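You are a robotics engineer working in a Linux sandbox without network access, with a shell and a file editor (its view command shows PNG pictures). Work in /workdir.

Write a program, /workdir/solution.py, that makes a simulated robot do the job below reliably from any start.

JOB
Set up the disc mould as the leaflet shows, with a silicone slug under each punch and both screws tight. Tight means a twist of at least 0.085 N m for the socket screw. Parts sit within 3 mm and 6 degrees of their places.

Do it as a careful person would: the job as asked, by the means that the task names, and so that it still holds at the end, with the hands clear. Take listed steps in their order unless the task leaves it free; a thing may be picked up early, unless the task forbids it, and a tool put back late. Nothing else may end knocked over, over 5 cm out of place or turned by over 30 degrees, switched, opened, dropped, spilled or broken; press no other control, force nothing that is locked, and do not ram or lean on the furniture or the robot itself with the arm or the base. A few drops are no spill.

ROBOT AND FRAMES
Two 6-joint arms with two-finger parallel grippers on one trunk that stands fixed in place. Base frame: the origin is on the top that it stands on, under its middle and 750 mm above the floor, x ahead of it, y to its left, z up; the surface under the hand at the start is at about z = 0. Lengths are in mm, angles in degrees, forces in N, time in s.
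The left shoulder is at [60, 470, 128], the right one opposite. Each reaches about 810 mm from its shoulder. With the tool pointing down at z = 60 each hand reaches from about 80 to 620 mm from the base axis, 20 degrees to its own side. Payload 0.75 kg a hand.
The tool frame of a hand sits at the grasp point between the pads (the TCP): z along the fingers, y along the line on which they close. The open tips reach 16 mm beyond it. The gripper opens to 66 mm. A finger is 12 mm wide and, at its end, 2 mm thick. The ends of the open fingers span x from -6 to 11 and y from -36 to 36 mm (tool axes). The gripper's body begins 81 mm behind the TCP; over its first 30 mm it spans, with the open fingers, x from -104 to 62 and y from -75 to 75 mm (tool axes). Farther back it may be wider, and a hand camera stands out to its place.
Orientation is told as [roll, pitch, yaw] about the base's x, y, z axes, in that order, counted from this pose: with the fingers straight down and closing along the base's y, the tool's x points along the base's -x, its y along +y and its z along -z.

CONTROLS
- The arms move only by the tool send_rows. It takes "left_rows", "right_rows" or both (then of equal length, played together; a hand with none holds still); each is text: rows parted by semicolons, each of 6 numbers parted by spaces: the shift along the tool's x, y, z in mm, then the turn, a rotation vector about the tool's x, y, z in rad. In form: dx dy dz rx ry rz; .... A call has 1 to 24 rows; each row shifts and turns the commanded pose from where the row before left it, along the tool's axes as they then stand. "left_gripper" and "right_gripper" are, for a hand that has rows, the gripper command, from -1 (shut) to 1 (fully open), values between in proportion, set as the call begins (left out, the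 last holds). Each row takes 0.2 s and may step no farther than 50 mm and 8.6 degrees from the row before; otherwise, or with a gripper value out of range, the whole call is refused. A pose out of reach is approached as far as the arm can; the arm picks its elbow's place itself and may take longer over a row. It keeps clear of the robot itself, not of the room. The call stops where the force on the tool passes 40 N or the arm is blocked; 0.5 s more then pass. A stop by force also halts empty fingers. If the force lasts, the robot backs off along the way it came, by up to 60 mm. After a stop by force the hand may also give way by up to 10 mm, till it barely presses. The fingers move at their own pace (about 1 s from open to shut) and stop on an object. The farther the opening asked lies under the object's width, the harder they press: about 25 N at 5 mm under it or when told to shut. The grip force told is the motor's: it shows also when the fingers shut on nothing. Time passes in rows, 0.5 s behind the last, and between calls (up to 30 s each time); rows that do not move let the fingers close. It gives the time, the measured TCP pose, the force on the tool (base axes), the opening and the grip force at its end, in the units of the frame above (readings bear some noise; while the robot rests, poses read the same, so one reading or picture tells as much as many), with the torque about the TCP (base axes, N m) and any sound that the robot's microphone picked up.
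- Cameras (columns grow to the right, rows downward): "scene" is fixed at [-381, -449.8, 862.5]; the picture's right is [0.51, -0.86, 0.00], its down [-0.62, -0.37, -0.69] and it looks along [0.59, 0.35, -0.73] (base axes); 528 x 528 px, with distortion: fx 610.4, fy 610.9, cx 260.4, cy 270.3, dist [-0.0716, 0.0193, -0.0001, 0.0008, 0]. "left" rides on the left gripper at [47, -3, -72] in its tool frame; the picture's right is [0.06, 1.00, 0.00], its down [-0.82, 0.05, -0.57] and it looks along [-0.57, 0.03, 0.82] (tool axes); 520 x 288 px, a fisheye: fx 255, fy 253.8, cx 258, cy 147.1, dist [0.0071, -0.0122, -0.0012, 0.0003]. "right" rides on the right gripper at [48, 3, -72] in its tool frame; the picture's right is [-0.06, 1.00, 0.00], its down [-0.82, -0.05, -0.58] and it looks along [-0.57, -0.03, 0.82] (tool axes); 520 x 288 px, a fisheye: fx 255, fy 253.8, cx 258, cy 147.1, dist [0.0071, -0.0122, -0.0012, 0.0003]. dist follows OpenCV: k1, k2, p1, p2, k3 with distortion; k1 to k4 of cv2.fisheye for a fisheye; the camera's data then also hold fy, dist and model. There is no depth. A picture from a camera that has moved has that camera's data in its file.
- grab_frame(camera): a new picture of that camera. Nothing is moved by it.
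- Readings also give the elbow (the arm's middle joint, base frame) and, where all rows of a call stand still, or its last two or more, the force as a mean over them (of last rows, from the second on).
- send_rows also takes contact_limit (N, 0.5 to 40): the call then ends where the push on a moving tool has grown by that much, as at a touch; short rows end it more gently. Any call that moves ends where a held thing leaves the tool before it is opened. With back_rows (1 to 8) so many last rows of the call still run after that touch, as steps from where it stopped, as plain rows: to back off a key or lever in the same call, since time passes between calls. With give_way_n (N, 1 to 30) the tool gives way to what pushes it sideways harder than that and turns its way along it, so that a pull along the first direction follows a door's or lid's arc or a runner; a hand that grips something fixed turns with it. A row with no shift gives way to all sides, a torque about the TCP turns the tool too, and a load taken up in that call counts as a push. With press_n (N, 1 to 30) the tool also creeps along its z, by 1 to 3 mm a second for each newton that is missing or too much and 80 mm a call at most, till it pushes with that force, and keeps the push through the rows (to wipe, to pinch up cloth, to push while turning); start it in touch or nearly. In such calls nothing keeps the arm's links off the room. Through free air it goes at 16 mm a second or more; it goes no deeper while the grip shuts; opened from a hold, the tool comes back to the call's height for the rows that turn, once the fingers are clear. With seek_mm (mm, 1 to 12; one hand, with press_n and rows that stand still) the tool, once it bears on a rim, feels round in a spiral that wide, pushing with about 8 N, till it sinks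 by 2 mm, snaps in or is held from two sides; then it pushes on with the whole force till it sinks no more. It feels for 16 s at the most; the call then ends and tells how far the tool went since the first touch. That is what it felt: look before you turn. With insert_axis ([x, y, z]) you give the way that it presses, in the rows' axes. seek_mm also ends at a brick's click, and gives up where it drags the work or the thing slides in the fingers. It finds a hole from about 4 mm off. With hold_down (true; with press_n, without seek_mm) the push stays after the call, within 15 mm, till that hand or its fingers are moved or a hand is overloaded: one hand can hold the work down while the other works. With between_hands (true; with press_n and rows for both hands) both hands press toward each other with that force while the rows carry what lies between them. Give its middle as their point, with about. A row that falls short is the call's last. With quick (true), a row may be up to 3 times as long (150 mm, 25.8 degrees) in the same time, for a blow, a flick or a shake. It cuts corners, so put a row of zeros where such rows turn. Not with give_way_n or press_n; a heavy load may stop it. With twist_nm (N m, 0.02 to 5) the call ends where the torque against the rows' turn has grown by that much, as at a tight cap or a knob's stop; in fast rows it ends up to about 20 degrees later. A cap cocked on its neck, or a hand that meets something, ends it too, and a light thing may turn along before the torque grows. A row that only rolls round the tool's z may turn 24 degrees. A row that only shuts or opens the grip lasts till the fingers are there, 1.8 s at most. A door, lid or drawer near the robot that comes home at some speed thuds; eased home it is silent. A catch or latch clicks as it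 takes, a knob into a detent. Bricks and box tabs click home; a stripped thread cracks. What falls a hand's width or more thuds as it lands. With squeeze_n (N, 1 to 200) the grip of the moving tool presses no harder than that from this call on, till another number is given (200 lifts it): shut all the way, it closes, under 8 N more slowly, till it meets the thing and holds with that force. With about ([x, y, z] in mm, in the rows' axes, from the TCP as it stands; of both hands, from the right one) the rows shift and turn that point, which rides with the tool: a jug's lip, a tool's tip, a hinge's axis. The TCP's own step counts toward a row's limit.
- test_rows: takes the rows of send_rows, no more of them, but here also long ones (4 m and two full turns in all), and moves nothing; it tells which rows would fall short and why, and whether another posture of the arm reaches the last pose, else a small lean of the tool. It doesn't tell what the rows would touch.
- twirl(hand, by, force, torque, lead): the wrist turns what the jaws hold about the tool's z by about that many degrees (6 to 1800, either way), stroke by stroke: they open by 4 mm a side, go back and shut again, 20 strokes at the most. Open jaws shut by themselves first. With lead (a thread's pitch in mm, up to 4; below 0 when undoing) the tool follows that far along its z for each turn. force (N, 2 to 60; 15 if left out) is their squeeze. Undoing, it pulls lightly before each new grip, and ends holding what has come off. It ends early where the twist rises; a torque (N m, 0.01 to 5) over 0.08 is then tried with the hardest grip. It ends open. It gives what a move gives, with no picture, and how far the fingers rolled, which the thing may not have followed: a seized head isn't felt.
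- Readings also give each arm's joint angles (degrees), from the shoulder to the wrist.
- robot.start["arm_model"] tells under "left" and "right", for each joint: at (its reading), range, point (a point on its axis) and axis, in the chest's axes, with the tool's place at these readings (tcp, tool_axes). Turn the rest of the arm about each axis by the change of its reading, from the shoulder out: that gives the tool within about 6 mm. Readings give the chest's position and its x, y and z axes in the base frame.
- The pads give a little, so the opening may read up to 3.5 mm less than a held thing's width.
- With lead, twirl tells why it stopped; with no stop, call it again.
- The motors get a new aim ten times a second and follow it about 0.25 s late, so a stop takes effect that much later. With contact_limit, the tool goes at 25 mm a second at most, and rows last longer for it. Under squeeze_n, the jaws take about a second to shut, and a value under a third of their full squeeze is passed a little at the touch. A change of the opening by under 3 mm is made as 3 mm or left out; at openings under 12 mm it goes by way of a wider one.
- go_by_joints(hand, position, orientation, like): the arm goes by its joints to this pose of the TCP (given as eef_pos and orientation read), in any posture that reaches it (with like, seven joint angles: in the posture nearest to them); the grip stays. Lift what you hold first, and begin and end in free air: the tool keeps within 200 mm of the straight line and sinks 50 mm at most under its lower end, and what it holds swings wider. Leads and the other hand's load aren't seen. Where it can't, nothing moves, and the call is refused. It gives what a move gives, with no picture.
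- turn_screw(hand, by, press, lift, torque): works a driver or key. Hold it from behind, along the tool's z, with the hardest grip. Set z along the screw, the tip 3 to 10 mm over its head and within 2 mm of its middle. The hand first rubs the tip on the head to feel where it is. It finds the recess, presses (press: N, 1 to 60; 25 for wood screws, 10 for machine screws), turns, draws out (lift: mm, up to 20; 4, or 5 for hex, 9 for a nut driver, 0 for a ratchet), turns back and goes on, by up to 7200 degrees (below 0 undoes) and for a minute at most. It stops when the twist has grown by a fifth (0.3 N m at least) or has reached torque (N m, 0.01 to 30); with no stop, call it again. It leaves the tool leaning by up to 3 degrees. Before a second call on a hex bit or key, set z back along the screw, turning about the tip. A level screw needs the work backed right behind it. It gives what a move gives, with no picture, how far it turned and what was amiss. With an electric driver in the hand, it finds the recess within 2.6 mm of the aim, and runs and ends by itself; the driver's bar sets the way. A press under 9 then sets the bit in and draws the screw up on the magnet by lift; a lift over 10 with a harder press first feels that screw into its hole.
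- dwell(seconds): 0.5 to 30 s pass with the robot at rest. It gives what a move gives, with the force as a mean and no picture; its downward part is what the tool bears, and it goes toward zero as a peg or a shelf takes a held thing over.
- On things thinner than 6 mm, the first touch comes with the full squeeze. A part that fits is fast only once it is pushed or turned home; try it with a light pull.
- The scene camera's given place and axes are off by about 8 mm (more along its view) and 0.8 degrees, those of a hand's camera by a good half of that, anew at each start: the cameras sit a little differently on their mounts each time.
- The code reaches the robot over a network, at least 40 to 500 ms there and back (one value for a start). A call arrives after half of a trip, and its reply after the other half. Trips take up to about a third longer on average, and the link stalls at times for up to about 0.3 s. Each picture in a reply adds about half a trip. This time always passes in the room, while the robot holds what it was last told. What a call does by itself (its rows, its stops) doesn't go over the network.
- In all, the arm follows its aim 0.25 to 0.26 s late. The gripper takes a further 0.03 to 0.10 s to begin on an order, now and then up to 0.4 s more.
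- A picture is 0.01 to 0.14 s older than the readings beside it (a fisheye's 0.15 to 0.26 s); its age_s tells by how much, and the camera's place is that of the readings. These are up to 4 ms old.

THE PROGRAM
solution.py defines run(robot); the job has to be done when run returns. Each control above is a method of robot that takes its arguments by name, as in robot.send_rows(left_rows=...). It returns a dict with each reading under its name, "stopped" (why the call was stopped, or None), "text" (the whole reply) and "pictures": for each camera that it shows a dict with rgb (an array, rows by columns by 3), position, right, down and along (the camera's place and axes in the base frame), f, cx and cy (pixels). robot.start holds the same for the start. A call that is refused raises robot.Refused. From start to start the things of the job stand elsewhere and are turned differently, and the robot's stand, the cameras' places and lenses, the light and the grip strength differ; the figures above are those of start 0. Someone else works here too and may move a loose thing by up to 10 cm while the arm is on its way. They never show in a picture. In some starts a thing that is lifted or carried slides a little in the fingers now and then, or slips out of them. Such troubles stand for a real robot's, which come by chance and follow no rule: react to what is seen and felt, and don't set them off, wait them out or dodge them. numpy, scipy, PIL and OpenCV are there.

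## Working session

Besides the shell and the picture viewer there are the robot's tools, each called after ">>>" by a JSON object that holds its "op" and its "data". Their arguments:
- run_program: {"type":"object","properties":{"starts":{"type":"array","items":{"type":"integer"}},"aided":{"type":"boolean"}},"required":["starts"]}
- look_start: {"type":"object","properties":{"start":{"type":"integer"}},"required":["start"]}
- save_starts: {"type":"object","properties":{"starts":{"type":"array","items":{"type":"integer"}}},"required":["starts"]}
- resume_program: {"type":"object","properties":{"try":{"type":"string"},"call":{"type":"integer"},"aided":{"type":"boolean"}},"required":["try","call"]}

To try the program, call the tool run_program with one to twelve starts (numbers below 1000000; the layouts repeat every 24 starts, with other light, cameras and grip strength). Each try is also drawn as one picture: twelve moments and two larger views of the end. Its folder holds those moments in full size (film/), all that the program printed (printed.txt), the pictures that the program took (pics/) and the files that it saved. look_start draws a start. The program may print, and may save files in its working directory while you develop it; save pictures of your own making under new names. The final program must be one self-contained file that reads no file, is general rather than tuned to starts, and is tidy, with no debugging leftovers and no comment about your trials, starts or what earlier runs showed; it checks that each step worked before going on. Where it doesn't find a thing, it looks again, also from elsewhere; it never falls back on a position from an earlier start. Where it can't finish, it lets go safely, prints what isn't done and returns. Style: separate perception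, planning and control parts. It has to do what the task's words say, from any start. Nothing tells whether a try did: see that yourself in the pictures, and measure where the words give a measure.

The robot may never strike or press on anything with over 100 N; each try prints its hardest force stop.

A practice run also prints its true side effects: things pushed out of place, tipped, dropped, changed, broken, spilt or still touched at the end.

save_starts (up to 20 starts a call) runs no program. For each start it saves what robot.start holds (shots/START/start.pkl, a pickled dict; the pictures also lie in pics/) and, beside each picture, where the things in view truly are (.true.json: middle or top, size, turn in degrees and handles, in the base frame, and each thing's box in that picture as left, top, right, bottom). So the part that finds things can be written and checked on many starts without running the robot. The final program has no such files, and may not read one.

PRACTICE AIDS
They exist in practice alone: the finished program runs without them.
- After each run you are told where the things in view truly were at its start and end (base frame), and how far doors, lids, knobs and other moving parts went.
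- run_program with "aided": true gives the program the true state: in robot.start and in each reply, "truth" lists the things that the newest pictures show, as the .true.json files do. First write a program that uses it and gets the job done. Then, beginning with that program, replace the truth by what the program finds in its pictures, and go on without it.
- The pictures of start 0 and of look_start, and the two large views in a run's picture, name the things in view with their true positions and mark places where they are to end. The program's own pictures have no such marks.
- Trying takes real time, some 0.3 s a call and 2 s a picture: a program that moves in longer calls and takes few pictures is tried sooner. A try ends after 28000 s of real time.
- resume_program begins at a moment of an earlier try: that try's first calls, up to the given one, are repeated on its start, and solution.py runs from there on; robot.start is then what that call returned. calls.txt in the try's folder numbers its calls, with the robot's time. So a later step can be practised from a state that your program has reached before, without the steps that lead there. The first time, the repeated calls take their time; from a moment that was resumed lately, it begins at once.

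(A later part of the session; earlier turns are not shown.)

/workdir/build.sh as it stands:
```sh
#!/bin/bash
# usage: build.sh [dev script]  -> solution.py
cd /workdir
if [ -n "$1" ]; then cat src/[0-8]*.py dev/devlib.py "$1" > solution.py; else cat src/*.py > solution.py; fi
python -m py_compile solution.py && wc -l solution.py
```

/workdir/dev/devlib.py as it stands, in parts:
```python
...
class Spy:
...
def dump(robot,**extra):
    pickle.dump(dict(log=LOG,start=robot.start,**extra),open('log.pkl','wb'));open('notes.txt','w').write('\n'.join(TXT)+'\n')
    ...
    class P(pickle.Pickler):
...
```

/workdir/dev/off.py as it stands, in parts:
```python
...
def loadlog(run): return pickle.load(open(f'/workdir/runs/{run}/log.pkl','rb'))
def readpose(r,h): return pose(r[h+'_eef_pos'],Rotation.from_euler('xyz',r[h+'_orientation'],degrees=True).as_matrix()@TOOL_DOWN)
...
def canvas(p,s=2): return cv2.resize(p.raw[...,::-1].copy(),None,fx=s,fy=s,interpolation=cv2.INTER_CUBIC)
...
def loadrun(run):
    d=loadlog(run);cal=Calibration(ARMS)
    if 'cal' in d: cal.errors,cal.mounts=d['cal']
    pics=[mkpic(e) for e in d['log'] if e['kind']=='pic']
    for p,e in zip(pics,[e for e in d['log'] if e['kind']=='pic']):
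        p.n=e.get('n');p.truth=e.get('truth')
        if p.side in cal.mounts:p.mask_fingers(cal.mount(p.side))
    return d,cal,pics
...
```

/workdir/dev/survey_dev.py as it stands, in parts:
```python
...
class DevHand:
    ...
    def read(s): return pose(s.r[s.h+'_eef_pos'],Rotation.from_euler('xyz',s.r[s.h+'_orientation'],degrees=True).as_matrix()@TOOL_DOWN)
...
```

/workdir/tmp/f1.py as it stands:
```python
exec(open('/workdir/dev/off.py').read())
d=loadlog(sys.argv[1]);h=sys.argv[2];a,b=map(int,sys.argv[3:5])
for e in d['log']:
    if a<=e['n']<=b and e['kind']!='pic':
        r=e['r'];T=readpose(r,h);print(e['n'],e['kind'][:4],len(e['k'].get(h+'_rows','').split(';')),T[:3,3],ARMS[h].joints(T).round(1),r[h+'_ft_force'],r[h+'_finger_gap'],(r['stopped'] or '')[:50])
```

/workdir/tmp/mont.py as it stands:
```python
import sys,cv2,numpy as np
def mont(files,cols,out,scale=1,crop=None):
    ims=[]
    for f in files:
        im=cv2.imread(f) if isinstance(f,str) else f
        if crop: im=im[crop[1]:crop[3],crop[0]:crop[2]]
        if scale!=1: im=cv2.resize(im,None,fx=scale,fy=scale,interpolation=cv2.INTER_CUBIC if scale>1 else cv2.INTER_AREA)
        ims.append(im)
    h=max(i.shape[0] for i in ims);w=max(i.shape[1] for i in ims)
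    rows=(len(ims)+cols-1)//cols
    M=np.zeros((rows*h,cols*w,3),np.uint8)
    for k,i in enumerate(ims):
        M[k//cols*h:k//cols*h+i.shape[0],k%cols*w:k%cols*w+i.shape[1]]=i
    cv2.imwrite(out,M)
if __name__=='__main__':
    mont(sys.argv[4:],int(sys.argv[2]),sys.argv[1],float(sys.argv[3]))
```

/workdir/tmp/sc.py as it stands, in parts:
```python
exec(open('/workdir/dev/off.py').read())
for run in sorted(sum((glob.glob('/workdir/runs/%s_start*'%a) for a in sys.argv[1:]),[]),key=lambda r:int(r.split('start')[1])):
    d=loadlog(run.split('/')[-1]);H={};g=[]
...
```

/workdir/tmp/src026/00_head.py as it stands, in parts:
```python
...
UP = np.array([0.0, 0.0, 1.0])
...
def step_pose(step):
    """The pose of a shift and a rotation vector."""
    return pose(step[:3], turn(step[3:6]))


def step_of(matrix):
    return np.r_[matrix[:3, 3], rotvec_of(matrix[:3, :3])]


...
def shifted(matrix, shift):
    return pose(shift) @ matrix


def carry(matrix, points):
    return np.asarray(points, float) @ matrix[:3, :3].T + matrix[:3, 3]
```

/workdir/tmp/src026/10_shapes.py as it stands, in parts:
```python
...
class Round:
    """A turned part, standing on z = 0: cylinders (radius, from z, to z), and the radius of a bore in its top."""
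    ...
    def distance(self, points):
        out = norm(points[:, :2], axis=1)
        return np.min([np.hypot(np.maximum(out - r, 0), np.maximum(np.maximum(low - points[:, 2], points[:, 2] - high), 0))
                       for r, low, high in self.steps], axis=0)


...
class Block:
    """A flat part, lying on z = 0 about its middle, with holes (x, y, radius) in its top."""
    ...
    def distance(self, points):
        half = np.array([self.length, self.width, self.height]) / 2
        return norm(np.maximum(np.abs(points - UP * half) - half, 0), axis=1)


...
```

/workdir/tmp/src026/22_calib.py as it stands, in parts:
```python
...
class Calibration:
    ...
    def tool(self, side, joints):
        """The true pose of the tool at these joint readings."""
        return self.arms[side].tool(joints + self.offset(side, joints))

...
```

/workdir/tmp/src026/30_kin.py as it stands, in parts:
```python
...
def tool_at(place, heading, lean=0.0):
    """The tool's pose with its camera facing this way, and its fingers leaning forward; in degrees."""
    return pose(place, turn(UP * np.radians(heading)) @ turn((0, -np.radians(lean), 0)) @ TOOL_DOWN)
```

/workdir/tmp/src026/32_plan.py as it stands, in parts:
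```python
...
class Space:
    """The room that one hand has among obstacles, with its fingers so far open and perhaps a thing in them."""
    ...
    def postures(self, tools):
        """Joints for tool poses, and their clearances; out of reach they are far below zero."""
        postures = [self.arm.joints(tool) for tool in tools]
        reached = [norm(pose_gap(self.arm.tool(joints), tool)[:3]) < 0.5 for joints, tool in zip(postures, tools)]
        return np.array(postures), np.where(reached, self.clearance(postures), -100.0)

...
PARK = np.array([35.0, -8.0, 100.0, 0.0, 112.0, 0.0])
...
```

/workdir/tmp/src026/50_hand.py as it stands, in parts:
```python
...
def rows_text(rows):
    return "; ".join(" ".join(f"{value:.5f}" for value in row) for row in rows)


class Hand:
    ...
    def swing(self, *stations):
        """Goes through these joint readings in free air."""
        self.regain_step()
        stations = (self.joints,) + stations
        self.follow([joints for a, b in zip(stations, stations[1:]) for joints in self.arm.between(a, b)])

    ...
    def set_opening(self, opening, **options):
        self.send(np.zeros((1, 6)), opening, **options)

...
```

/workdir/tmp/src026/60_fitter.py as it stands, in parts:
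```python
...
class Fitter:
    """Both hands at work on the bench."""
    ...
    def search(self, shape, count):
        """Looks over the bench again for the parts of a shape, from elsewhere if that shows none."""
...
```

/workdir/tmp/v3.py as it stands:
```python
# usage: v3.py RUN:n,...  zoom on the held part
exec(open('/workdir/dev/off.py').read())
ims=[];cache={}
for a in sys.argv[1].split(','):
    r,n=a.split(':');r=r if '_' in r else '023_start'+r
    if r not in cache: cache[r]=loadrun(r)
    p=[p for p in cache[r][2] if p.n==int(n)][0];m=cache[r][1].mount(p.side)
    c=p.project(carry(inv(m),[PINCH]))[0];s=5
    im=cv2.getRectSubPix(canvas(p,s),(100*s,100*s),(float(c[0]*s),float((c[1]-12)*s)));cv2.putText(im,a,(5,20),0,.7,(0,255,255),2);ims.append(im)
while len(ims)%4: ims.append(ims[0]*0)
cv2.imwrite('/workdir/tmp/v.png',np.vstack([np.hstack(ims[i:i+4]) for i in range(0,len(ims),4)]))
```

```bash
cd /workdir && grep -n "" runs/026_start10/notes.txt | awk '$2>=690 && $2<=745' | cut -c1-200 | grep -v " gap " | head -40; python - <<'E'
exec(open('/workdir/dev/off.py').read())
d=loadlog('026_start10');last=None
for e in d['log']:
    if 690<=e['n']<=760:
        T=[(t['centre'],t['tilt']) for t in e.get('truth') or [] if 'punch' in t['name'] and t['centre'][1]<-120]
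        r=e['r']
        if e['kind']=='pic': print(e['n'],'pic',e['h'],r['clock'],r[e['h']+'_eef_pos'],T)
E
```

```text
341: 690      sunk 1.8 lag 5.9 12.8
342: 690   sunk to 44.6
343: 693   group bolster 0.75 0.74 [-1.09  0.01  0.09  0.61  0.38 -0.08]
344: 693   check 0.75 0.71 [-0.05  0.15 14.88 -0.33 -0.21 -0.  ] [([30.0, 41.0], 0, -7.0)]
345: 695   group bolster 0.83 0.52 [-0.93  0.52 -0.14  0.73  0.18 -0.06]
346: 695   check 0.52 0.61 [-0.64 -0.04 11.3   0.53 -1.04  0.  ] [([30.0, 41.0], 0, -7.0)]
347: 695 == 9 punch
348: 695  take punch right 0 75.0 [ 161.68 -186.18    0.  ]
349: 699   spare punch 0.76 1.00 [ 0.67 -1.32 -0.12]
350: 701   spare punch 0.74 1.00 [-0.15  0.12 -0.12]
351: 701 TROUBLE Moved the punch is not where it was
352: 731  take punch right 0 75.0 [ 161.68 -186.18    0.  ]
353: 735   spare punch 0.09 1.00 [-1.73  7.45  0.02]
354: 735 TROUBLE Moved the punch is not where it was
693 pic right 983.9 [165.3, -40.2, 88.1] [([77.0, -150.0, 14.0], 0), ([162.0, -187.0, 14.0], 0), ([1.0, -274.0, 14.0], 0)]
695 pic right 986.0 [113.1, -22.5, 85.6] [([77.0, -150.0, 14.0], 0), ([162.0, -187.0, 14.0], 0), ([1.0, -274.0, 14.0], 0)]
699 pic right 991.2 [166.9, -179.1, 65.4] [([77.0, -150.0, 14.0], 0), ([162.0, -187.0, 14.0], 0), ([1.0, -274.0, 14.0], 0)]
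701 pic right 992.9 [165.9, -179.9, 45.0] [([77.0, -150.0, 14.0], 0), ([162.0, -187.0, 14.0], 0), ([1.0, -274.0, 14.0], 0)]
704 pic right 996.1 [166.2, -180.1, 81.0] [([77.0, -150.0, 14.0], 0), ([162.0, -187.0, 14.0], 0), ([1.0, -274.0, 14.0], 0)]
710 pic right 1004.9 [278.3, -437.1, 217.1] [([77.0, -150.0, 14.0], 0), ([162.0, -187.0, 14.0], 0), ([1.0, -274.0, 14.0], 0)]
713 pic right 1007.9 [245.4, -349.0, 222.0] [([77.0, -150.0, 14.0], 0), ([162.0, -187.0, 14.0], 0), ([1.0, -274.0, 14.0], 0)]
716 pic right 1011.3 [158.1, -270.5, 216.9] [([77.0, -150.0, 14.0], 0), ([162.0, -187.0, 14.0], 0), ([1.0, -274.0, 14.0], 0)]
719 pic right 1014.4 [46.6, -248.7, 221.4] [([77.0, -150.0, 14.0], 0), ([162.0, -187.0, 14.0], 0), ([1.0, -274.0, 14.0], 0)]
722 pic right 1017.5 [62.2, -116.6, 224.6] [([77.0, -150.0, 14.0], 0), ([162.0, -187.0, 14.0], 0), ([1.0, -274.0, 14.0], 0)]
725 pic right 1020.4 [163.6, -132.5, 229.4] [([77.0, -150.0, 14.0], 0), ([162.0, -187.0, 14.0], 0), ([1.0, -274.0, 14.0], 0)]
728 pic right 1023.3 [250.8, -170.8, 225.6] [([77.0, -150.0, 14.0], 0), ([162.0, -187.0, 14.0], 0), ([1.0, -274.0, 14.0], 0)]
731 pic right 1026.2 [323.4, -235.6, 227.9] [([77.0, -150.0, 14.0], 0), ([162.0, -187.0, 14.0], 0), ([1.0, -274.0, 14.0], 0)]
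735 pic right 1032.4 [164.2, -177.7, 68.0] [([77.0, -150.0, 14.0], 0), ([92.0, -196.0, 11.0], 76), ([1.0, -274.0, 14.0], 0)]
738 pic right 1035.6 [163.2, -177.3, 103.0] [([77.0, -150.0, 14.0], 0), ([92.0, -196.0, 11.0], 76), ([1.0, -274.0, 14.0], 0)]
744 pic right 1044.1 [279.4, -436.7, 218.9] [([77.0, -150.0, 14.0], 0), ([92.0, -196.0, 11.0], 76), ([1.0, -274.0, 14.0], 0)]
747 pic right 1047.2 [247.1, -347.5, 221.9] [([77.0, -150.0, 14.0], 0), ([92.0, -196.0, 11.0], 76), ([1.0, -274.0, 14.0], 0)]
750 pic right 1050.6 [160.0, -270.4, 218.1] [([77.0, -150.0, 14.0], 0), ([92.0, -196.0, 11.0], 76), ([1.0, -274.0, 14.0], 0)]
753 pic right 1053.7 [48.0, -247.8, 221.0] [([77.0, -150.0, 14.0], 0), ([92.0, -196.0, 11.0], 76), ([1.0, -274.0, 14.0], 0)]
756 pic right 1056.8 [64.0, -115.3, 224.9] [([77.0, -150.0, 14.0], 0), ([92.0, -196.0, 11.0], 76), ([1.0, -274.0, 14.0], 0)]
759 pic right 1059.8 [162.6, -132.5, 227.2] [([77.0, -150.0, 14.0], 0), ([92.0, -196.0, 11.0], 76), ([1.0, -274.0, 14.0], 0)]
```

```bash
cd /workdir && python tmp/f1.py 026_start10 right 729 738; python - <<'E'
exec(open('/workdir/dev/off.py').read())
d,cal,pics=loadrun('026_start10')
for e in d['log']:
    if e['n']==733: T=readpose(e['r'],'right')
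    if e['n']==734:
        for row in e['k']['right_rows'].split(';'):
            T=T@step_pose(np.array(list(map(float,row.split()))));print(T[:3,3])
        print(e['r']['text'][-400:])
ims=[canvas(p,2) for p in pics if p.n in (701,704,731,735)]
cv2.imwrite('tmp/v.png',np.vstack([np.hstack(ims[:2]),np.hstack(ims[2:])]))
E
cat runs/026_start10/printed.txt | tail -20 | cut -c1-400
```

```text
729 go_b 1 [ 250.6 -171.1  225.5] [ 59.4   6.8  82.9  -3.6 102.   -0.1] [-3.3, -5.3, -3.3] 66.0 
730 send 6 [ 323.4 -235.6  227.9] [ 43.9   6.5  82.9  -4.  102.4  -0.2] [-2.6, -2.9, -2.1] 66.0 
732 send 1 [ 324.4 -235.9  228.1] [ 43.7   6.6  82.7  -3.9 102.5  -0.5] [-1.4, -0.5, -1.2] 42.0 
733 go_b 1 [ 324.3 -236.   228.2] [ 43.7   6.5  82.7  -3.9 102.5  -0.5] [-3.5, -2.9, -3.8] 42.0 
734 send 10 [ 164.2 -177.7   68. ] [ 72.3  -0.9 123.5  -3.6  56.7  -5.1] [1.7, 6.9, 0.3] 42.0 
736 send 1 [ 164.2 -177.9   67.6] [ 72.3  -0.9 123.6  -3.5  56.6  -5.3] [1.7, 7.7, -1.2] 34.9 
737 send 6 [ 163.2 -177.3  103. ] [ 72.4  -4.4 120.   -3.1  63.5  -5.8] [0.2, 1.1, -4.8] 34.9 
[ 315.98 -228.95  221.05]
[ 305.38 -218.63  206.21]
[ 285.04 -203.26  181.63]
[ 262.96 -191.48  157.5 ]
[ 239.11 -183.14  133.96]
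[ 214.02 -178.48  111.17]
[ 188.26 -177.63   89.31]
[ 172.72 -178.98   76.7 ]
[ 162.4  -180.65   68.54]
[ 162.4  -180.65   68.54]
on: [-3.1, -0.4, 79.4]
right_ft_force: [1.7, 6.9, 0.3]
right_moment: [-0.23, -0.01, -0.01]
right_finger_gap: 42.0
right_gripper_force: 0.1
right_joint angles: [72.4, -0.9, 0.0, 123.5, -3.7, 56.8, -5.0]
right_elbow: [77.1, -418.1, 429.0]
right joints allow a turn about the tool's z of: [180.0, -170.0]
chest position: [0.1, -0.1, 128.1]
chest axes: [[1.0, 0.0, 0.0], [0.0, 1.0, 0.0], [0.0, 0.0, 1.0]]
9 punch the punch is not where it was
9 punch the punch is not where it was
11 punch no punch is in sight
```

View /workdir/tmp/v.png

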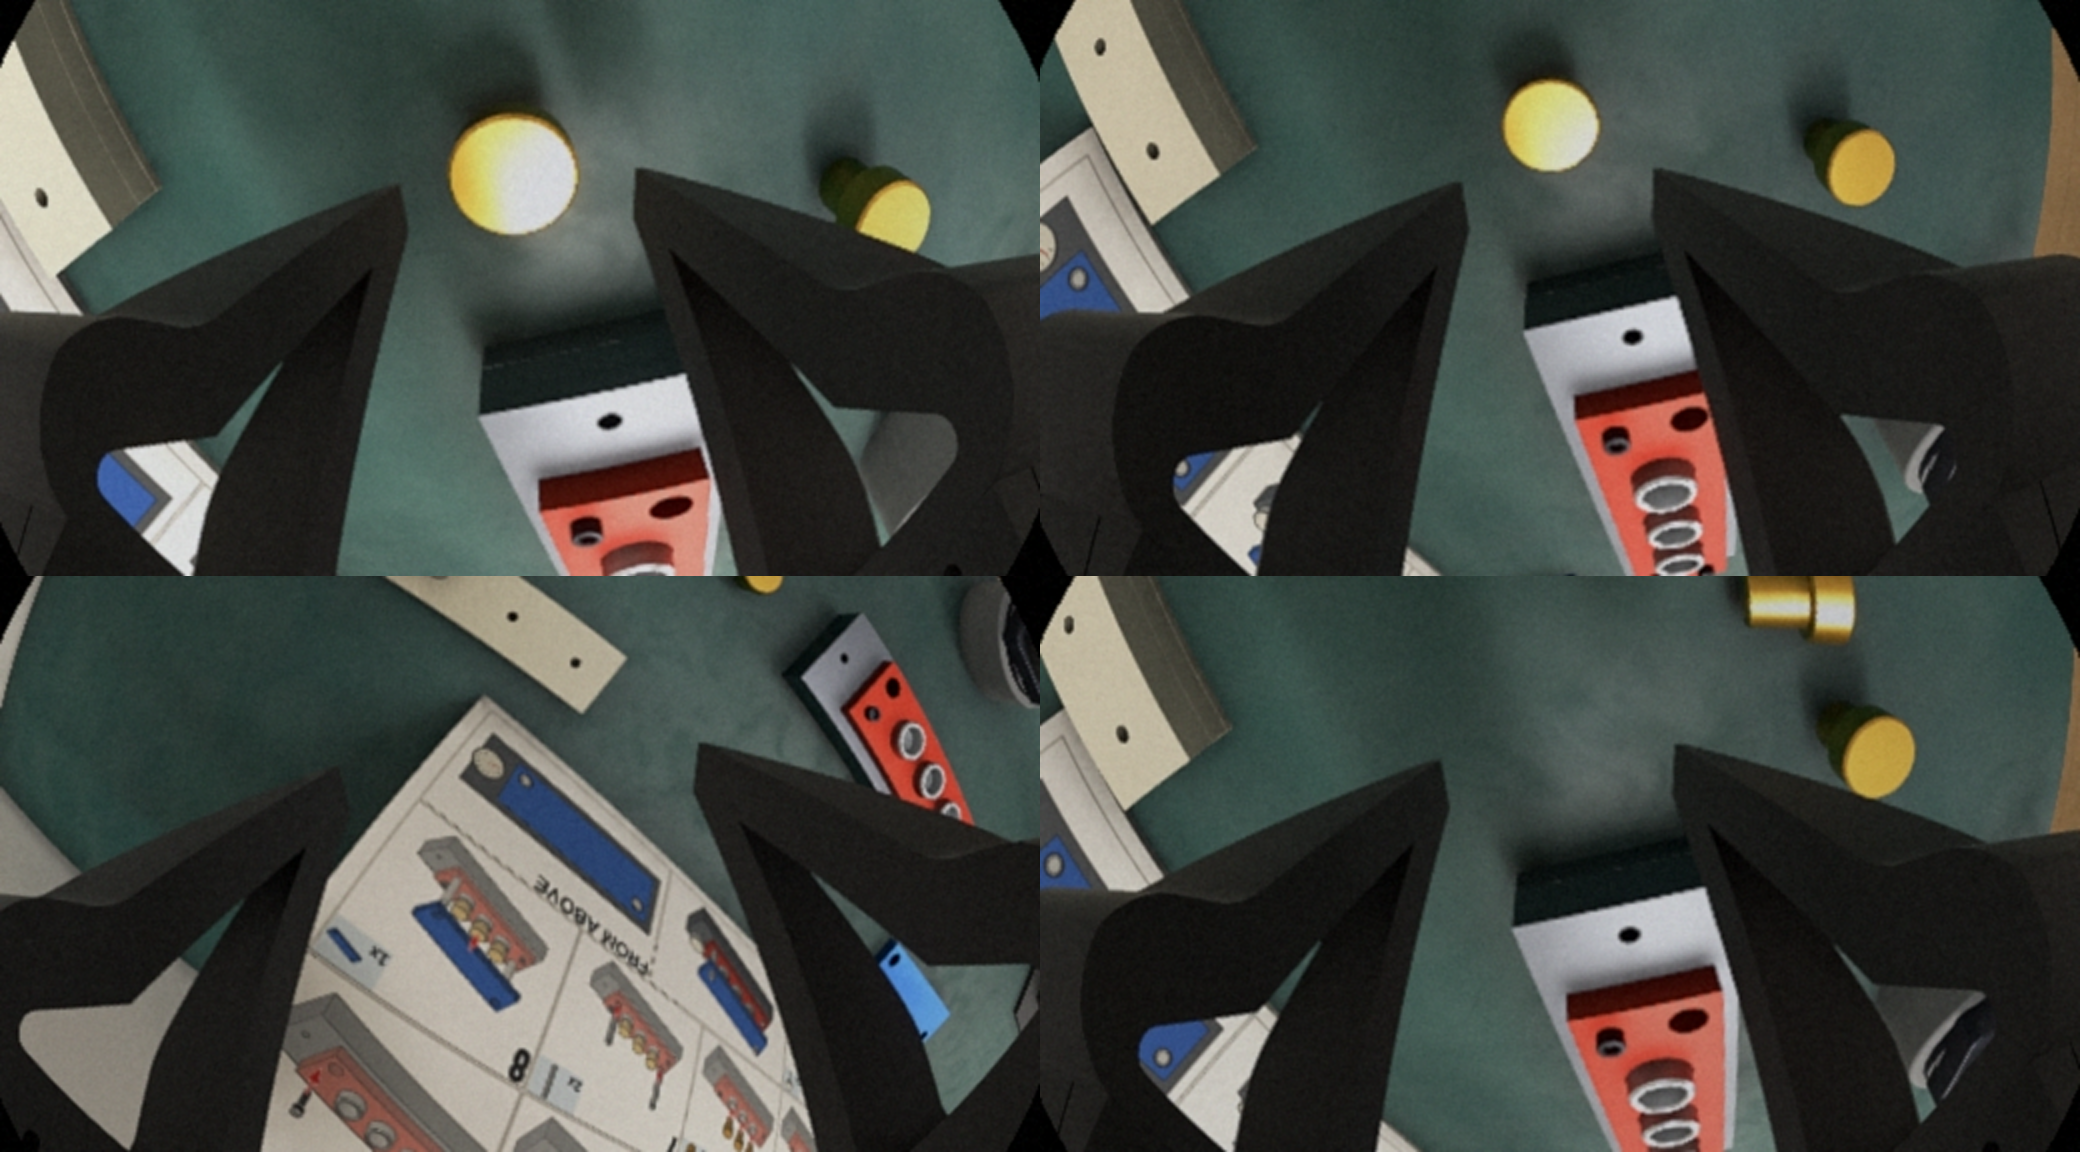

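```bash
cd /workdir && awk '/== 8 slug/,/== 9 punch/' runs/026_start12/notes.txt | grep -v " gap " | cut -c1-170 | head -34
```

```text
 595 == 8 slug
 595  take slug right -16 120.0 [  63.78 -262.93    0.  ]
 599   spare slug 0.87 1.00 [-0.85 -0.14  0.  ]
 601   spare slug 0.78 1.00 [-0.   -0.21 -0.05]
 607   shut 14.4 31.1 [ 0.79 -1.29 -1.2 ]
 609   held 0.64 0.48 [ 0.07 -0.1  -0.02 -0.06 -0.44  0.01] slid 0.85 [ 2.    0.05 -3.13  0.5  -7.81  0.27] 14.4
 612   held 0.74 0.50 [ 0.07 -0.02  0.01 -0.18 -1.11 -0.07] slid 0.78 [ 0.14  0.04 -0.2  -0.88 -2.18 -0.61] 14.4
 612   group bolster 0.73 0.65 [-0.35  0.57 -0.22 -0.48  0.16  0.29]
 612   target 0.74 0.23 [ 0.12  0.16 -0.  ]
 614   held 0.64 0.50 [ 0.13 -0.11  0.   -0.1  -0.51 -0.01] slid 0.84 [ 2.26  0.13 -3.46  0.54 -7.48  0.2 ] 14.4
 614   group bolster 0.69 0.64 [-0.15 -0.64  0.14 -0.44  0.35 -0.04]
 614   target 0.81 0.23 [ 0.17 -0.15  0.  ]
 614   peck (0, 0) [ 1.15  1.4   8.8  -0.4  -0.24  0.05]
 629   held 0.63 0.48 [ 0.13 -0.06 -0.02 -0.   -0.48  0.02] slid 0.88 [ 2.08  0.07 -3.15  0.3  -7.29  0.11] 14.4
 629   group bolster 0.68 0.63 [-0.63 -0.32  0.45 -0.68  0.37  0.09]
 629   target 0.65 0.20 [ 0.17 -0.02 -0.02]
 629   peck (0, 0) [-0.11  0.87  7.95  0.03 -0.05 -0.22]
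 644   held 0.63 0.49 [-0.01 -0.14  0.06 -0.04  0.76  0.03] slid 0.86 [ 2.64 -0.14 -4.   -0.2  -8.9   0.02] 14.4
 644   group bolster 0.69 0.63 [-0.54 -0.14 -0.05 -0.56  0.38 -0.02]
 644   target 0.81 0.19 [ 0.19 -0.17  0.  ]
 644   peck [0.85 0.85] [ 0.21 -0.14  8.29 -1.52  0.15  0.32]
 656   held 0.67 0.50 [ 0.12 -0.13 -0.02 -0.1  -1.35 -0.  ] slid 0.79 [ 1.86  0.21 -2.93  0.08 -7.34 -0.18] 14.4
 656   group bolster 0.70 0.63 [-0.44 -0.77  0.2  -0.65  0.37  0.01]
 656   target 0.69 0.21 [ 0.2   0.1  -0.02]
 656   peck [-0.85  0.85] [ 0.72  0.17 10.22  2.29 -0.26  0.27]
 671   held 0.65 0.50 [ 0.11 -0.11  0.01 -0.09 -0.68 -0.  ] slid 0.87 [ 2.26  0.11 -3.47  0.71 -7.74  0.34] 14.4
 671   group bolster 0.69 0.64 [-0.43 -0.35 -0.07 -0.39  0.35 -0.08]
 671   target 0.82 0.24 [ 0.2  -0.1   0.01]
 671   peck [-0.85 -0.85] [ 0.96  1.53  8.65 -0.56  0.08  0.07]
 684   held 0.64 0.50 [ 0.16 -0.06 -0.02 -0.11 -0.85 -0.03] slid 0.88 [ 2.34  0.18 -3.63  0.63 -7.49  0.21] 14.4
 684   group bolster 0.70 0.64 [-0.39 -0.51  0.3  -0.47  0.35  0.04]
 684   target 0.80 0.22 [ 0.16 -0.12  0.02]
 684   peck [ 0.85 -0.85] [ 1.38  0.74  8.55  0.17 -0.16 -0.1 ]
 697   held 0.68 0.50 [ 0.11 -0.07  0.02 -0.1  -0.85 -0.02] slid 0.87 [ 2.11  0.09 -3.22  0.36 -7.53  0.13] 14.4
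```

```bash
cd /workdir && python tmp/v3.py 026_start12:609,026_start12:614,026_start12:644,026_start12:684; python - <<'E'
exec(open('/workdir/dev/off.py').read())
d,cal,pics=loadrun('026_start12')
for p in pics:
    if p.n in (601,609,612,614,644,684):
        T=cal.tool(p.side,p.joints)
        for t in p.truth:
            if 'slug' in t['name'] and norm(t['centre']-T[:3,3])<60: print(p.n,t['centre'],t['foot_top_z'],t['tilt'],t['size'] if 'size' in t else '',carry(inv(T),t['centre']))
print(t)
E
awk '/== 8 slug/,/== 9 punch/' runs/026_start12/notes.txt | grep " gap " | cut -c1-170 | head -14; grep -h "held" runs/026_start*/notes.txt | awk '$NF<17 && $NF>13' | cut -c1-140 | awk '{print}' | shuf -n 25 --random-source=build.sh
```

```text
601 [65.0, -262.0, 6.0] [0.0, 11.0] 0 [17.0, 17.0, 11.0] [ 1.86 -1.51 25.95]
609 [65.0, -263.0, 46.0] [40.0, 51.0] 0 [17.0, 17.0, 11.0] [ 1.77 -2.6  14.27]
612 [133.0, -58.0, 80.0] [75.0, 86.0] 1 [17.0, 17.0, 11.0] [ 0.47 -2.05 15.11]
614 [143.0, -22.0, 36.0] [30.0, 41.0] 0 [17.0, 17.0, 11.0] [-41.25  -2.07  30.76]
614 [134.0, -56.0, 63.0] [58.0, 69.0] 1 [17.0, 17.0, 11.0] [ 0.22 -1.33 15.1 ]
644 [143.0, -22.0, 36.0] [30.0, 41.0] 0 [17.0, 17.0, 11.0] [-42.62  -2.54  30.07]
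644 [134.0, -58.0, 63.0] [57.0, 69.0] 1 [17.0, 17.0, 11.0] [ 0.69 -1.94 14.91]
684 [143.0, -22.0, 36.0] [30.0, 41.0] 0 [17.0, 17.0, 11.0] [-41.78  -1.65  30.47]
684 [135.0, -57.0, 63.0] [57.0, 69.0] 1 [17.0, 17.0, 11.0] [ 0.34 -2.12 14.89]
{'name': 'socket screw', 'centre': [138.0, -92.0, 33.0], 'size': [10.0, 10.0, 26.0], 'yaw': -74.0, 'tilt': 0, 'foot_top_z': [20.0, 46.0]}
 615      gap 8.8 miss 0.9 down 3.0 lag -inf [0.44 0.45 6.54] 1.1
 616      gap 6.5 miss 0.7 down 3.0 lag 0.4 [ 0.21 -0.1   3.38] 2.6
 617      gap 3.4 miss 0.7 down 0.0 lag -0.1 [0.21 0.   3.18] 2.3
 618      gap 3.2 miss 0.5 down 1.7 lag 0.5 [0.73 1.19 1.95] 3.6
 619      gap 1.9 miss 1.0 down 0.0 lag -1.9 [-0.29 -0.52  0.62] 2.0
 620      gap 0.6 miss 0.7 down 1.7 lag -1.1 [-0.51 -1.22 -0.24] 3.4
 621      gap -0.2 miss 1.2 down 0.0 lag -0.9 [-0.41 -0.62 -0.74] 2.6
 622      gap -0.7 miss 0.6 down 1.7 lag 0.7 [-0.32 -0.52 -0.84] 4.5
 623      gap -0.8 miss 0.4 down 1.7 lag 1.5 [-0.21 -0.43 -1.74] 7.0
 624      gap -1.7 miss 0.2 down 1.7 lag 3.1 [-0.21 -0.33 -1.84] 10.1
 630      gap 8.0 miss 0.5 down 3.0 lag -inf [-0.19  0.81  7.02] 2.5
 631      gap 7.0 miss 0.5 down 3.0 lag -0.7 [-0.39  0.12  3.28] 0.6
 632      gap 3.3 miss 0.7 down 0.0 lag -0.2 [-0.4  -0.12  2.99] 0.4
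 633      gap 3.0 miss 0.8 down 0.0 lag -0.1 [0.24 0.11 2.99] 1.3
 598   held 0.76 0.54 [-0.26 -0.1  -0.02 -0.03 -0.34 -0.01] slid 0.84 [  1.34  -0.02  -2.2    0.53 -17.24  -0.01] 14.4
 750   held 0.72 0.54 [-0.06  0.04  0.03 -0.05 -0.47 -0.01] slid 0.74 [-0.08 -0.01  0.09 -0.1  -0.64 -0.04] 14.4
 576   held 0.74 0.49 [ 0.28 -0.12  0.15 -0.04 -0.7   0.02] slid 0.84 [  4.02   0.11  -5.18   0.2  -20.76  -0.06] 14.3
 696   held 0.84 0.69 [ 0.27 -0.08 -0.28  0.08 -2.54  0.06] slid 0.92 [ 0.93 -0.08 -1.7   0.22 -4.01  0.21] 14.7
 547   held 0.67 0.56 [-0.01 -0.15  0.2   0.04 -0.17 -0.03] slid 0.79 [-1.49 -0.18  2.05  0.21  8.71 -0.11] 14.4
 545   held 0.67 0.56 [-0.1  -0.07  0.27 -0.07 -0.51 -0.01] slid 0.82 [-1.69 -0.16  2.36  0.04  8.79 -0.1 ] 14.4
1213   held 0.65 0.52 [ 0.03 -0.07 -0.04 -0.03 -0.37 -0.03] slid 0.71 [-1.94 -0.1   3.26  0.13  7.57  0.01] 14.4
 671   held 0.65 0.50 [ 0.11 -0.11  0.01 -0.09 -0.68 -0.  ] slid 0.87 [ 2.26  0.11 -3.47  0.71 -7.74  0.34] 14.4
 779   held 0.67 0.50 [ 0.14 -0.09 -0.01 -0.12 -0.63 -0.02] slid 0.88 [ 2.07  0.12 -3.19  0.45 -7.14  0.16] 14.4
 562   held 0.55 0.51 [ 0.01  0.02  0.15 -0.13 -0.9  -0.03] slid 0.71 [ 5.06 -0.17  5.23  0.65 -6.94  0.1 ] 14.7
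 631   held 0.70 0.51 [-0.41 -0.09 -0.16  0.04  0.14 -0.02] slid 0.76 [  2.26  -0.04  -4.73   0.09 -17.35  -0.02] 14.7
 631   held 0.76 0.49 [-0.18 -0.07 -0.22  0.02 -0.89  0.01] slid 0.86 [-0.57 -0.16 -0.59 -0.67  8.09  0.11] 14.4
 569   held 0.72 0.54 [-0.36 -0.04 -0.02  0.11 -0.08 -0.  ] slid 0.72 [-0.42 -0.06  0.11  0.47 -0.15 -0.01] 14.4
 697   held 0.68 0.50 [ 0.11 -0.07  0.02 -0.1  -0.85 -0.02] slid 0.87 [ 2.11  0.09 -3.22  0.36 -7.53  0.13] 14.4
 854   held 0.57 0.49 [ 0.19 -0.01  0.39  0.11  2.52  0.05] slid 0.81 [-1.12 -0.33  3.16 -0.51  7.08 -0.27] 14.4
1005   held 0.64 0.50 [ 0.14 -0.11  0.44 -0.09  3.19 -0.03] slid 0.88 [ 2.22  0.04 -2.72  0.5  -6.73  0.32] 14.4
 612   held 0.80 0.49 [-0.03 -0.12  0.01 -0.   -0.27  0.01] slid 0.90 [-0.35 -0.18  0.28 -0.44  8.03  0.07] 14.4
 566   held 0.70 0.51 [-0.53 -0.   -0.29  0.01 -0.8  -0.  ] slid 0.83 [-0.61 -0.03 -0.51 -0.09  7.17 -0.01] 14.7
 629   held 0.70 0.49 [-0.21 -0.11 -0.16  0.02 -0.51  0.02] slid 0.82 [-0.37  0.01 -1.11 -0.48  7.62 -0.01] 14.4
 580   held 0.78 0.48 [-0.26  0.04  0.12 -0.04 -0.34 -0.  ] slid 0.82 [  2.72   0.25  -5.18   0.76 -19.5   -0.06] 14.1
 856   held 0.76 0.52 [ 0.55  0.04  0.11 -0.05 -1.13 -0.03] slid 0.78 [ 0.58  0.03  0.01 -0.05 -1.61 -0.04] 14.4
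 599   held 0.80 0.51 [-0.05 -0.01  0.03 -0.05 -0.29  0.  ] slid 0.85 [-0.27 -0.03  0.14 -0.29  8.4   0.01] 14.7
 585   held 0.86 0.48 [-0.23  0.01  0.03 -0.05 -0.31 -0.  ] slid 0.87 [-0.47 -0.02  0.47 -0.19 -0.8   0.  ] 14.1
1104   held 0.69 0.56 [ 0.   -0.05  0.06 -0.14 -1.52 -0.07] slid 0.73 [ 0.41  0.02 -0.68  0.18 -4.16  0.13] 14.4
1144   held 0.76 0.54 [ 0.16 -0.06 -0.06 -0.06 -1.9  -0.04] slid 0.87 [ 1.36  0.1  -2.29  0.53 -6.18  0.41] 14.4
```

View /workdir/tmp/v.png

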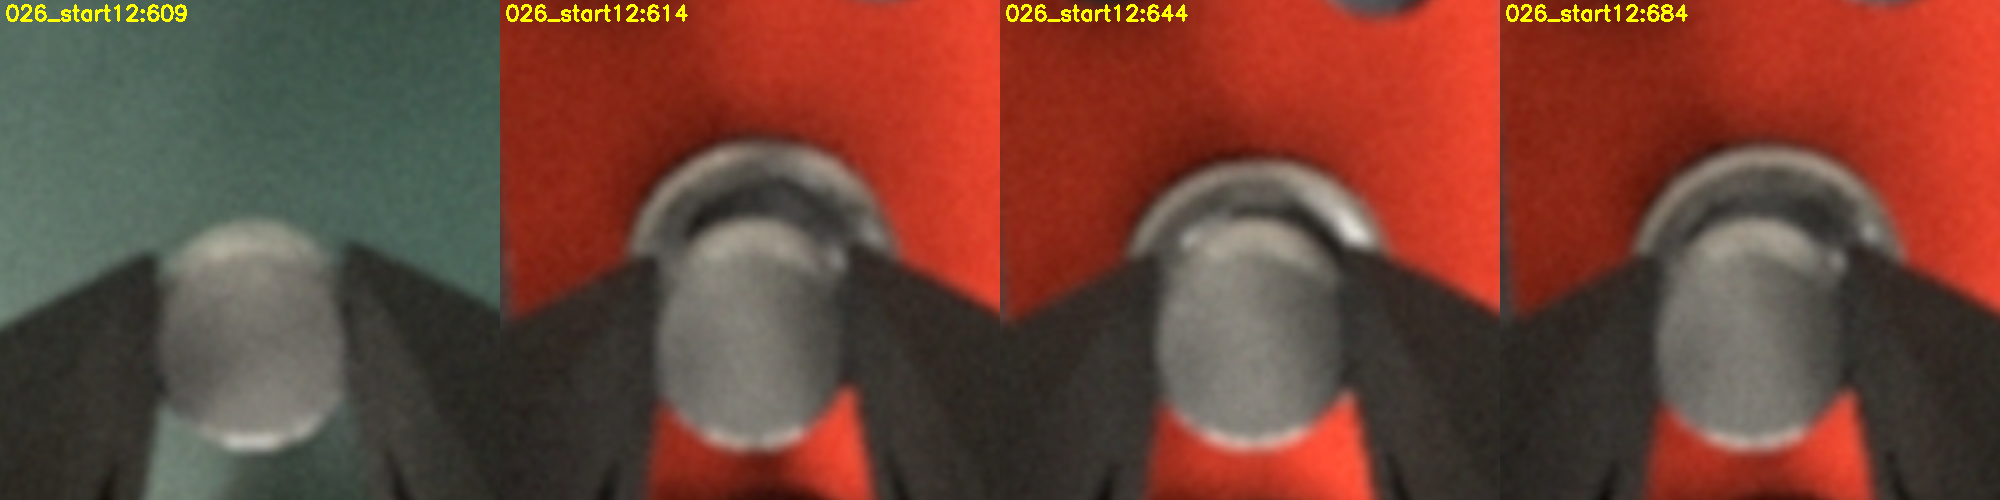

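```bash
cd /workdir
cat > dev/e15.py <<'E'
def run(robot):
    robot=Spy(robot);F=Fitter(robot);h=F.hands['right'];h.swing(PARK);h.set_opening(40)
    rng=np.random.default_rng(0);out=[]
    sp=Space('right',[],40)
    while len(out)<420:
        if len(out)%3:
            r,a=rng.uniform(105,190),np.radians(rng.uniform(0,110));xy=np.array([60,-470])+r*np.array([np.cos(a),np.sin(a)])
        else:
            r,a=rng.uniform(70,150),np.radians(rng.uniform(-110,20));xy=r*np.array([np.cos(a),np.sin(a)])
        T=tool_at((*xy,22),rng.uniform(0,360),rng.choice([0,0,-16,-32,-45,16,32,45]))
        q,g=sp.postures([T,shifted(T,UP*40)])
        if g.min()<-8 or g.min()>45: continue
        path=[h.joints+(q[1]-h.joints)*s for s in np.linspace(0.1,1,10)]+[q[0]]
        tools=[h.command]+[h.arm.tool(j) for j in path]
        rows=[step_of(inv(a)@b) for a,b in zip(tools,tools[1:])]
        try: t=robot.test_rows(right_rows=rows_text(rows))
        except robot.Refused as e: t={'text':'REFUSED '+str(e)}
        out.append((T,q,g,t['text']))
        if len(out)==1: print({k:str(v)[:60] for k,v in t.items()})
    dump(robot,out=out)
E
./build.sh dev/e15.py
cat > tmp/mv.py <<'E'
exec(open('/workdir/dev/off.py').read())
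for run in sorted(glob.glob('/workdir/runs/%s_start*'%sys.argv[1]),key=lambda r:int(r.split('start')[1])):
    d=loadlog(run.split('/')[-1]);known={}
    for e in d['log']:
        if e['kind']!='pic': continue
        for t in e['truth'] or []:
            if t['foot_top_z'][0]>1.5: continue
            L=known.setdefault(t['name'],[])
            if not any(norm(np.subtract(t['centre'],c))<12 for c in L):
                L.append(t['centre'])
                if e['n']>82: print(run.split('/')[-1],e['n'],e['tag'],t['name'],t['centre'],t['tilt'],'before',L[:-1])
E
python tmp/mv.py 023 | cut -c1-200; python tmp/mv.py 026 | cut -c1-200
```

```text
1918 solution.py
023_start4 84 0 insert cavity insert [98.0, 45.0, 20.0] 0 before [[-5.0, 119.0, 20.0], [61.0, 94.0, 20.0], [-5.0, 166.0, 20.0]]
023_start5 760 9 punch brass punch [267.0, 22.0, 11.0] 76 before [[103.0, -121.0, 14.0], [134.0, -293.0, 14.0], [82.0, -339.0, 14.0]]
023_start11 551 5 screw socket screw [260.0, -110.0, 4.0] 83 before []
026_start1 201 3 retainer plate retainer plate [26.0, 269.0, 6.0] 0 before [[86.0, 232.0, 6.0]]
026_start3 176 2 insert cavity insert [65.0, 79.0, 20.0] 0 before [[29.0, 114.0, 20.0], [4.0, 195.0, 20.0], [34.0, 284.0, 20.0]]
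026_start3 320 4 screw socket screw [86.0, -7.0, 4.0] 83 before []
026_start5 861 14 press plate press plate [281.0, 112.0, 6.0] 0 before [[295.0, 213.0, 6.0]]
026_start6 84 0 insert cavity insert [118.0, 124.0, 20.0] 0 before [[30.0, 108.0, 20.0], [6.0, 183.0, 20.0], [51.0, 257.0, 20.0]]
026_start9 563 6 slug leaflet [464.0, -36.0, 133.0] 0 before []
026_start9 901 11 punch key rest [14.0, -224.0, 8.0] 0 before []
026_start10 735 9 punch brass punch [92.0, -196.0, 11.0] 76 before [[77.0, -150.0, 14.0], [162.0, -187.0, 14.0], [1.0, -274.0, 14.0]]
026_start11 632 8 slug key rest [24.0, -326.0, 8.0] 0 before []
026_start11 643 8 slug pin holder [311.0, -257.0, 13.0] 0 before []
026_start11 884 12 pillar leaflet [497.0, -111.0, 133.0] 0 before []
026_start12 1316 8 slug silicone slug [-13.0, -283.0, 6.0] 0 before [[120.0, -169.0, 6.0], [65.0, -262.0, 6.0], [230.0, -306.0, 6.0]]
```

>>> {"op": "run_program", "data": {"starts": [4]}}

```text
start 4: the program ran to its end; ended at 128 s after 423 calls; force stops 0; side effects: none; picture: runs/030_start4/film.png
truly, at the start (base frame, mm): mould bolster middle [190.0, -39.0, 14.0], turned -77.0 degrees; cavity insert middle [-5.0, 119.0, 20.0], turned -94.0 degrees; silicone slug middle [154.0, -258.0, 6.0], turned -85.0 degrees; brass punch middle [95.0, -199.0, 14.0], turned -80.0 degrees; cavity insert middle [61.0, 94.0, 20.0], turned -80.0 degrees; silicone slug middle [94.0, -247.0, 6.0], turned -107.0 degrees; brass punch middle [108.0, -292.0, 14.0], turned -63.0 degrees; cavity insert middle [-5.0, 166.0, 20.0], turned -90.0 degrees; silicone slug middle [204.0, -313.0, 6.0], turned -122.0 degrees; brass punch middle [125.0, -354.0, 14.0], turned -83.0 degrees; retainer plate middle [136.0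, 227.0, 6.0], turned -96.0 degrees; press plate middle [238.0, 187.0, 6.0], turned -110.0 degrees; guide pillar middle [301.0, -296.0, 44.0], turned -87.0 degrees; guide pillar middle [304.0, -345.0, 44.0], turned -87.0 degrees; stem thermometer middle [307.0, -403.0, 28.0], turned -87.0 degrees; socket screw middle [296.0, -206.0, 26.0], turned -87.0 degrees
truly, at the end (base frame, mm): mould bolster middle [190.0, -39.0, 14.0], turned -77.0 degrees; cavity insert middle [-5.0, 119.0, 20.0], turned -94.0 degrees; silicone slug middle [154.0, -258.0, 6.0], turned -85.0 degrees; brass punch middle [95.0, -199.0, 14.0], turned -80.0 degrees; cavity insert middle [61.0, 94.0, 20.0], turned -80.0 degrees; silicone slug middle [94.0, -247.0, 6.0], turned -107.0 degrees; brass punch middle [108.0, -292.0, 14.0], turned -63.0 degrees; cavity insert middle [-5.0, 166.0, 20.0], turned -90.0 degrees; silicone slug middle [204.0, -313.0, 6.0], turned -122.0 degrees; brass punch middle [125.0, -354.0, 14.0], turned -83.0 degrees; retainer plate middle [136.0, 227.0, 6.0], turned -96.0 degrees; press plate middle [238.0, 187.0, 6.0], turned -110.0 degrees; guide pillar middle [301.0, -296.0, 44.0], turned -87.0 degrees; guide pillar middle [304.0, -345.0, 44.0], turned -87.0 degrees; stem thermometer middle [307.0, -403.0, 28.0], turned -87.0 degrees; socket screw middle [298.0, -248.0, 26.0], turned -87.0 degrees
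{'stopped': 'None', 'text': 'every row is in reach', 'every row is in reach': '', 'pictures': '{}'}
```

```bash
cd /workdir && cat > tmp/tr.py <<'E'
exec(open('/workdir/dev/off.py').read())
import re
out=loadlog('030_start4')['out']
from collections import Counter
print(Counter(re.sub(r'[\d.]+','#',t)[:130] for T,q,g,t in out).most_common(8))
for near in (0,1):
  rows=[(g.min(),'in reach' not in t[:25]) for T,q,g,t in out if (T[1,3]>-200)==near]
  for lo in range(-8,45,6): 
    r=[b for a,b in rows if lo<=a<lo+6];print('mast' if near else 'foot',lo,len(r),sum(r))
print([t for T,q,g,t in out if 'body' in t][:2])
E
python tmp/tr.py
```

```text
[('every row is in reach', 279), ("right hand would fall short: row #, # (row #: the arm would meet the robot's body; short by # mm and # degrees; no clear posture r", 61), ("right hand would fall short: row # (row #: the arm would meet the robot's body; short by # mm and # degrees; no clear posture reac", 48), ("right hand would fall short: row #, #, # (row #: the arm would meet the robot's body; short by # mm and # degrees; no clear postur", 19), ("right hand would fall short: row # (row #: the arm would meet the robot's body; short by # mm and # degrees; another posture of th", 8), ("right hand would fall short: row #, #, #, # (row #: the arm would meet the robot's body; short by # mm and # degrees; no clear pos", 3), ("right hand would fall short: row #, #, #, # (row #: the arm would meet the robot's body; short by # mm and # degrees; another post", 2)]
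foot -8 45 35
foot -2 24 18
foot 4 72 37
foot 10 11 11
foot 16 13 9
foot 22 76 14
foot 28 24 2
foot 34 15 0
foot 40 0 0
mast -8 19 5
mast -2 21 7
mast 4 33 2
mast 10 13 1
mast 16 12 0
mast 22 31 0
mast 28 8 0
mast 34 3 0
mast 40 0 0
["right hand would fall short: row 11 (row 11: the arm would meet the robot's body; short by 18.0 mm and 0.0 degrees; no clear posture reaches the last pose from here; it does with the tool turned by [-10.0, 11.0, 0.0] degrees about the base axes)", "right hand would fall short: row 10 (row 10: the arm would meet the robot's body; short by 19.0 mm and 3.0 degrees; no clear posture reaches the last pose from here)"]
```

```bash
cd /workdir && cat > tmp/tr2.py <<'E'
exec(open('/workdir/dev/off.py').read())
import re
out=loadlog('030_start4')['out']
sp=Space('right',[],40)
for name,c,sel in(('foot',np.array([60,-470,0]),lambda T:T[1,3]<-200),('mast',np.zeros(3),lambda T:T[1,3]>-200)):
    S=[(T,bool(re.search(r'short: row [\d, ]*11',t)),q) for T,q,g,t in out if sel(T)]
    y=np.array([b for _,b,_ in S]);P=np.array([carry(T,sp.balls[:,:3])-c for T,_,_ in S]);R=sp.balls[:,3]
    res=[]
    for r1,h1,r2,h2 in itertools.product(range(30,130,6),(20,40,60,80,100,120),range(20,100,6),(100,130,160,190,230,300)):
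        if r2>r1 or h2<=h1: continue
        sh=Round('x','x',((r1,0,h1),(r2,h1,h2)))
        g=(sh.distance(P.reshape(-1,3)).reshape(len(S),-1)-R).min(1)
        thr=g[y].max();res.append((int(((g<=thr)&~y).sum()),round(thr,1),r1,h1,r2,h2))
    res.sort(key=lambda a:(a[0]+abs(a[1])/4));print(name,len(y),y.sum(),res[:8])
E
python tmp/tr2.py
```

```text
foot 280 108 [(31, np.float64(-3.0), 120, 80, 20, 100), (31, np.float64(-3.0), 120, 80, 20, 130), (31, np.float64(-3.0), 120, 80, 20, 160), (31, np.float64(-3.0), 120, 80, 20, 190), (31, np.float64(-3.0), 120, 80, 20, 230), (31, np.float64(-3.0), 120, 80, 20, 300), (31, np.float64(-3.0), 120, 80, 26, 100), (31, np.float64(-3.0), 120, 80, 26, 130)]
mast 140 15 [(25, np.float64(0.6), 54, 80, 20, 100), (25, np.float64(0.6), 54, 80, 26, 100), (25, np.float64(-3.7), 60, 80, 20, 100), (25, np.float64(-3.7), 60, 80, 26, 100), (25, np.float64(-3.7), 60, 80, 32, 100), (26, np.float64(0.6), 54, 80, 32, 100), (28, np.float64(-3.7), 60, 80, 38, 100), (29, np.float64(0.6), 54, 80, 38, 100)]
```

```bash
cd /workdir && cat > tmp/tr2.py <<'E'
exec(open('/workdir/dev/off.py').read())
import re
out=loadlog('030_start4')['out']
sp=Space('right',[],40)
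c=np.array([60,-470,0])
S=[(T,bool(re.search(r'short: row [\d, ]*11',t)),q) for T,q,g,t in out if T[1,3]<-200]
y=np.array([b for _,b,_ in S]);P=np.array([carry(T,sp.balls[:,:3])-c for T,_,_ in S]);R=sp.balls[:,3]
res=[]
def ev(sh,off=0):
    g=(sh.distance(P.reshape(-1,3)-off).reshape(len(S),-1)-R).min(1)
    thr=np.sort(g[y])[-2];return int(((g<=thr)&~y).sum()),round(float(thr),1)
for a,b,h,ox in itertools.product(range(60,125,6),range(60,125,6),range(50,121,10),(-20,-10,0,10)):
    res.append((*ev(Block('x','x',2*a,2*b,h),np.array([ox,0,0])),'box',a,b,h,ox))
for r,h,ox,oy in itertools.product(range(80,135,4),range(50,121,5),(-20,-10,0,10),(-10,0,10)):
    res.append((*ev(Round('x','x',((r,0,h),)),np.array([ox,oy,0])),'cyl',r,h,ox,oy))
res.sort(key=lambda a:(a[0]+abs(a[1])/4));print([r for r in res if r[2]=='box'][:5]);print([r for r in res if r[2]=='cyl'][:5])
E
python tmp/tr2.py
```

```text
[(34, -5.2, 'box', 114, 96, 80, 0), (34, -9.2, 'box', 108, 102, 80, 10), (34, -11.0, 'box', 120, 102, 80, 0), (38, -5.4, 'box', 108, 96, 80, 10), (37, -11.0, 'box', 114, 102, 80, 10)]
[(22, -0.5, 'cyl', 104, 70, 10, 10), (22, -4.6, 'cyl', 108, 75, 10, 10), (23, 2.4, 'cyl', 100, 70, 10, 10), (22, 7.5, 'cyl', 96, 65, 10, 10), (22, -8.6, 'cyl', 112, 80, 10, 10)]
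```

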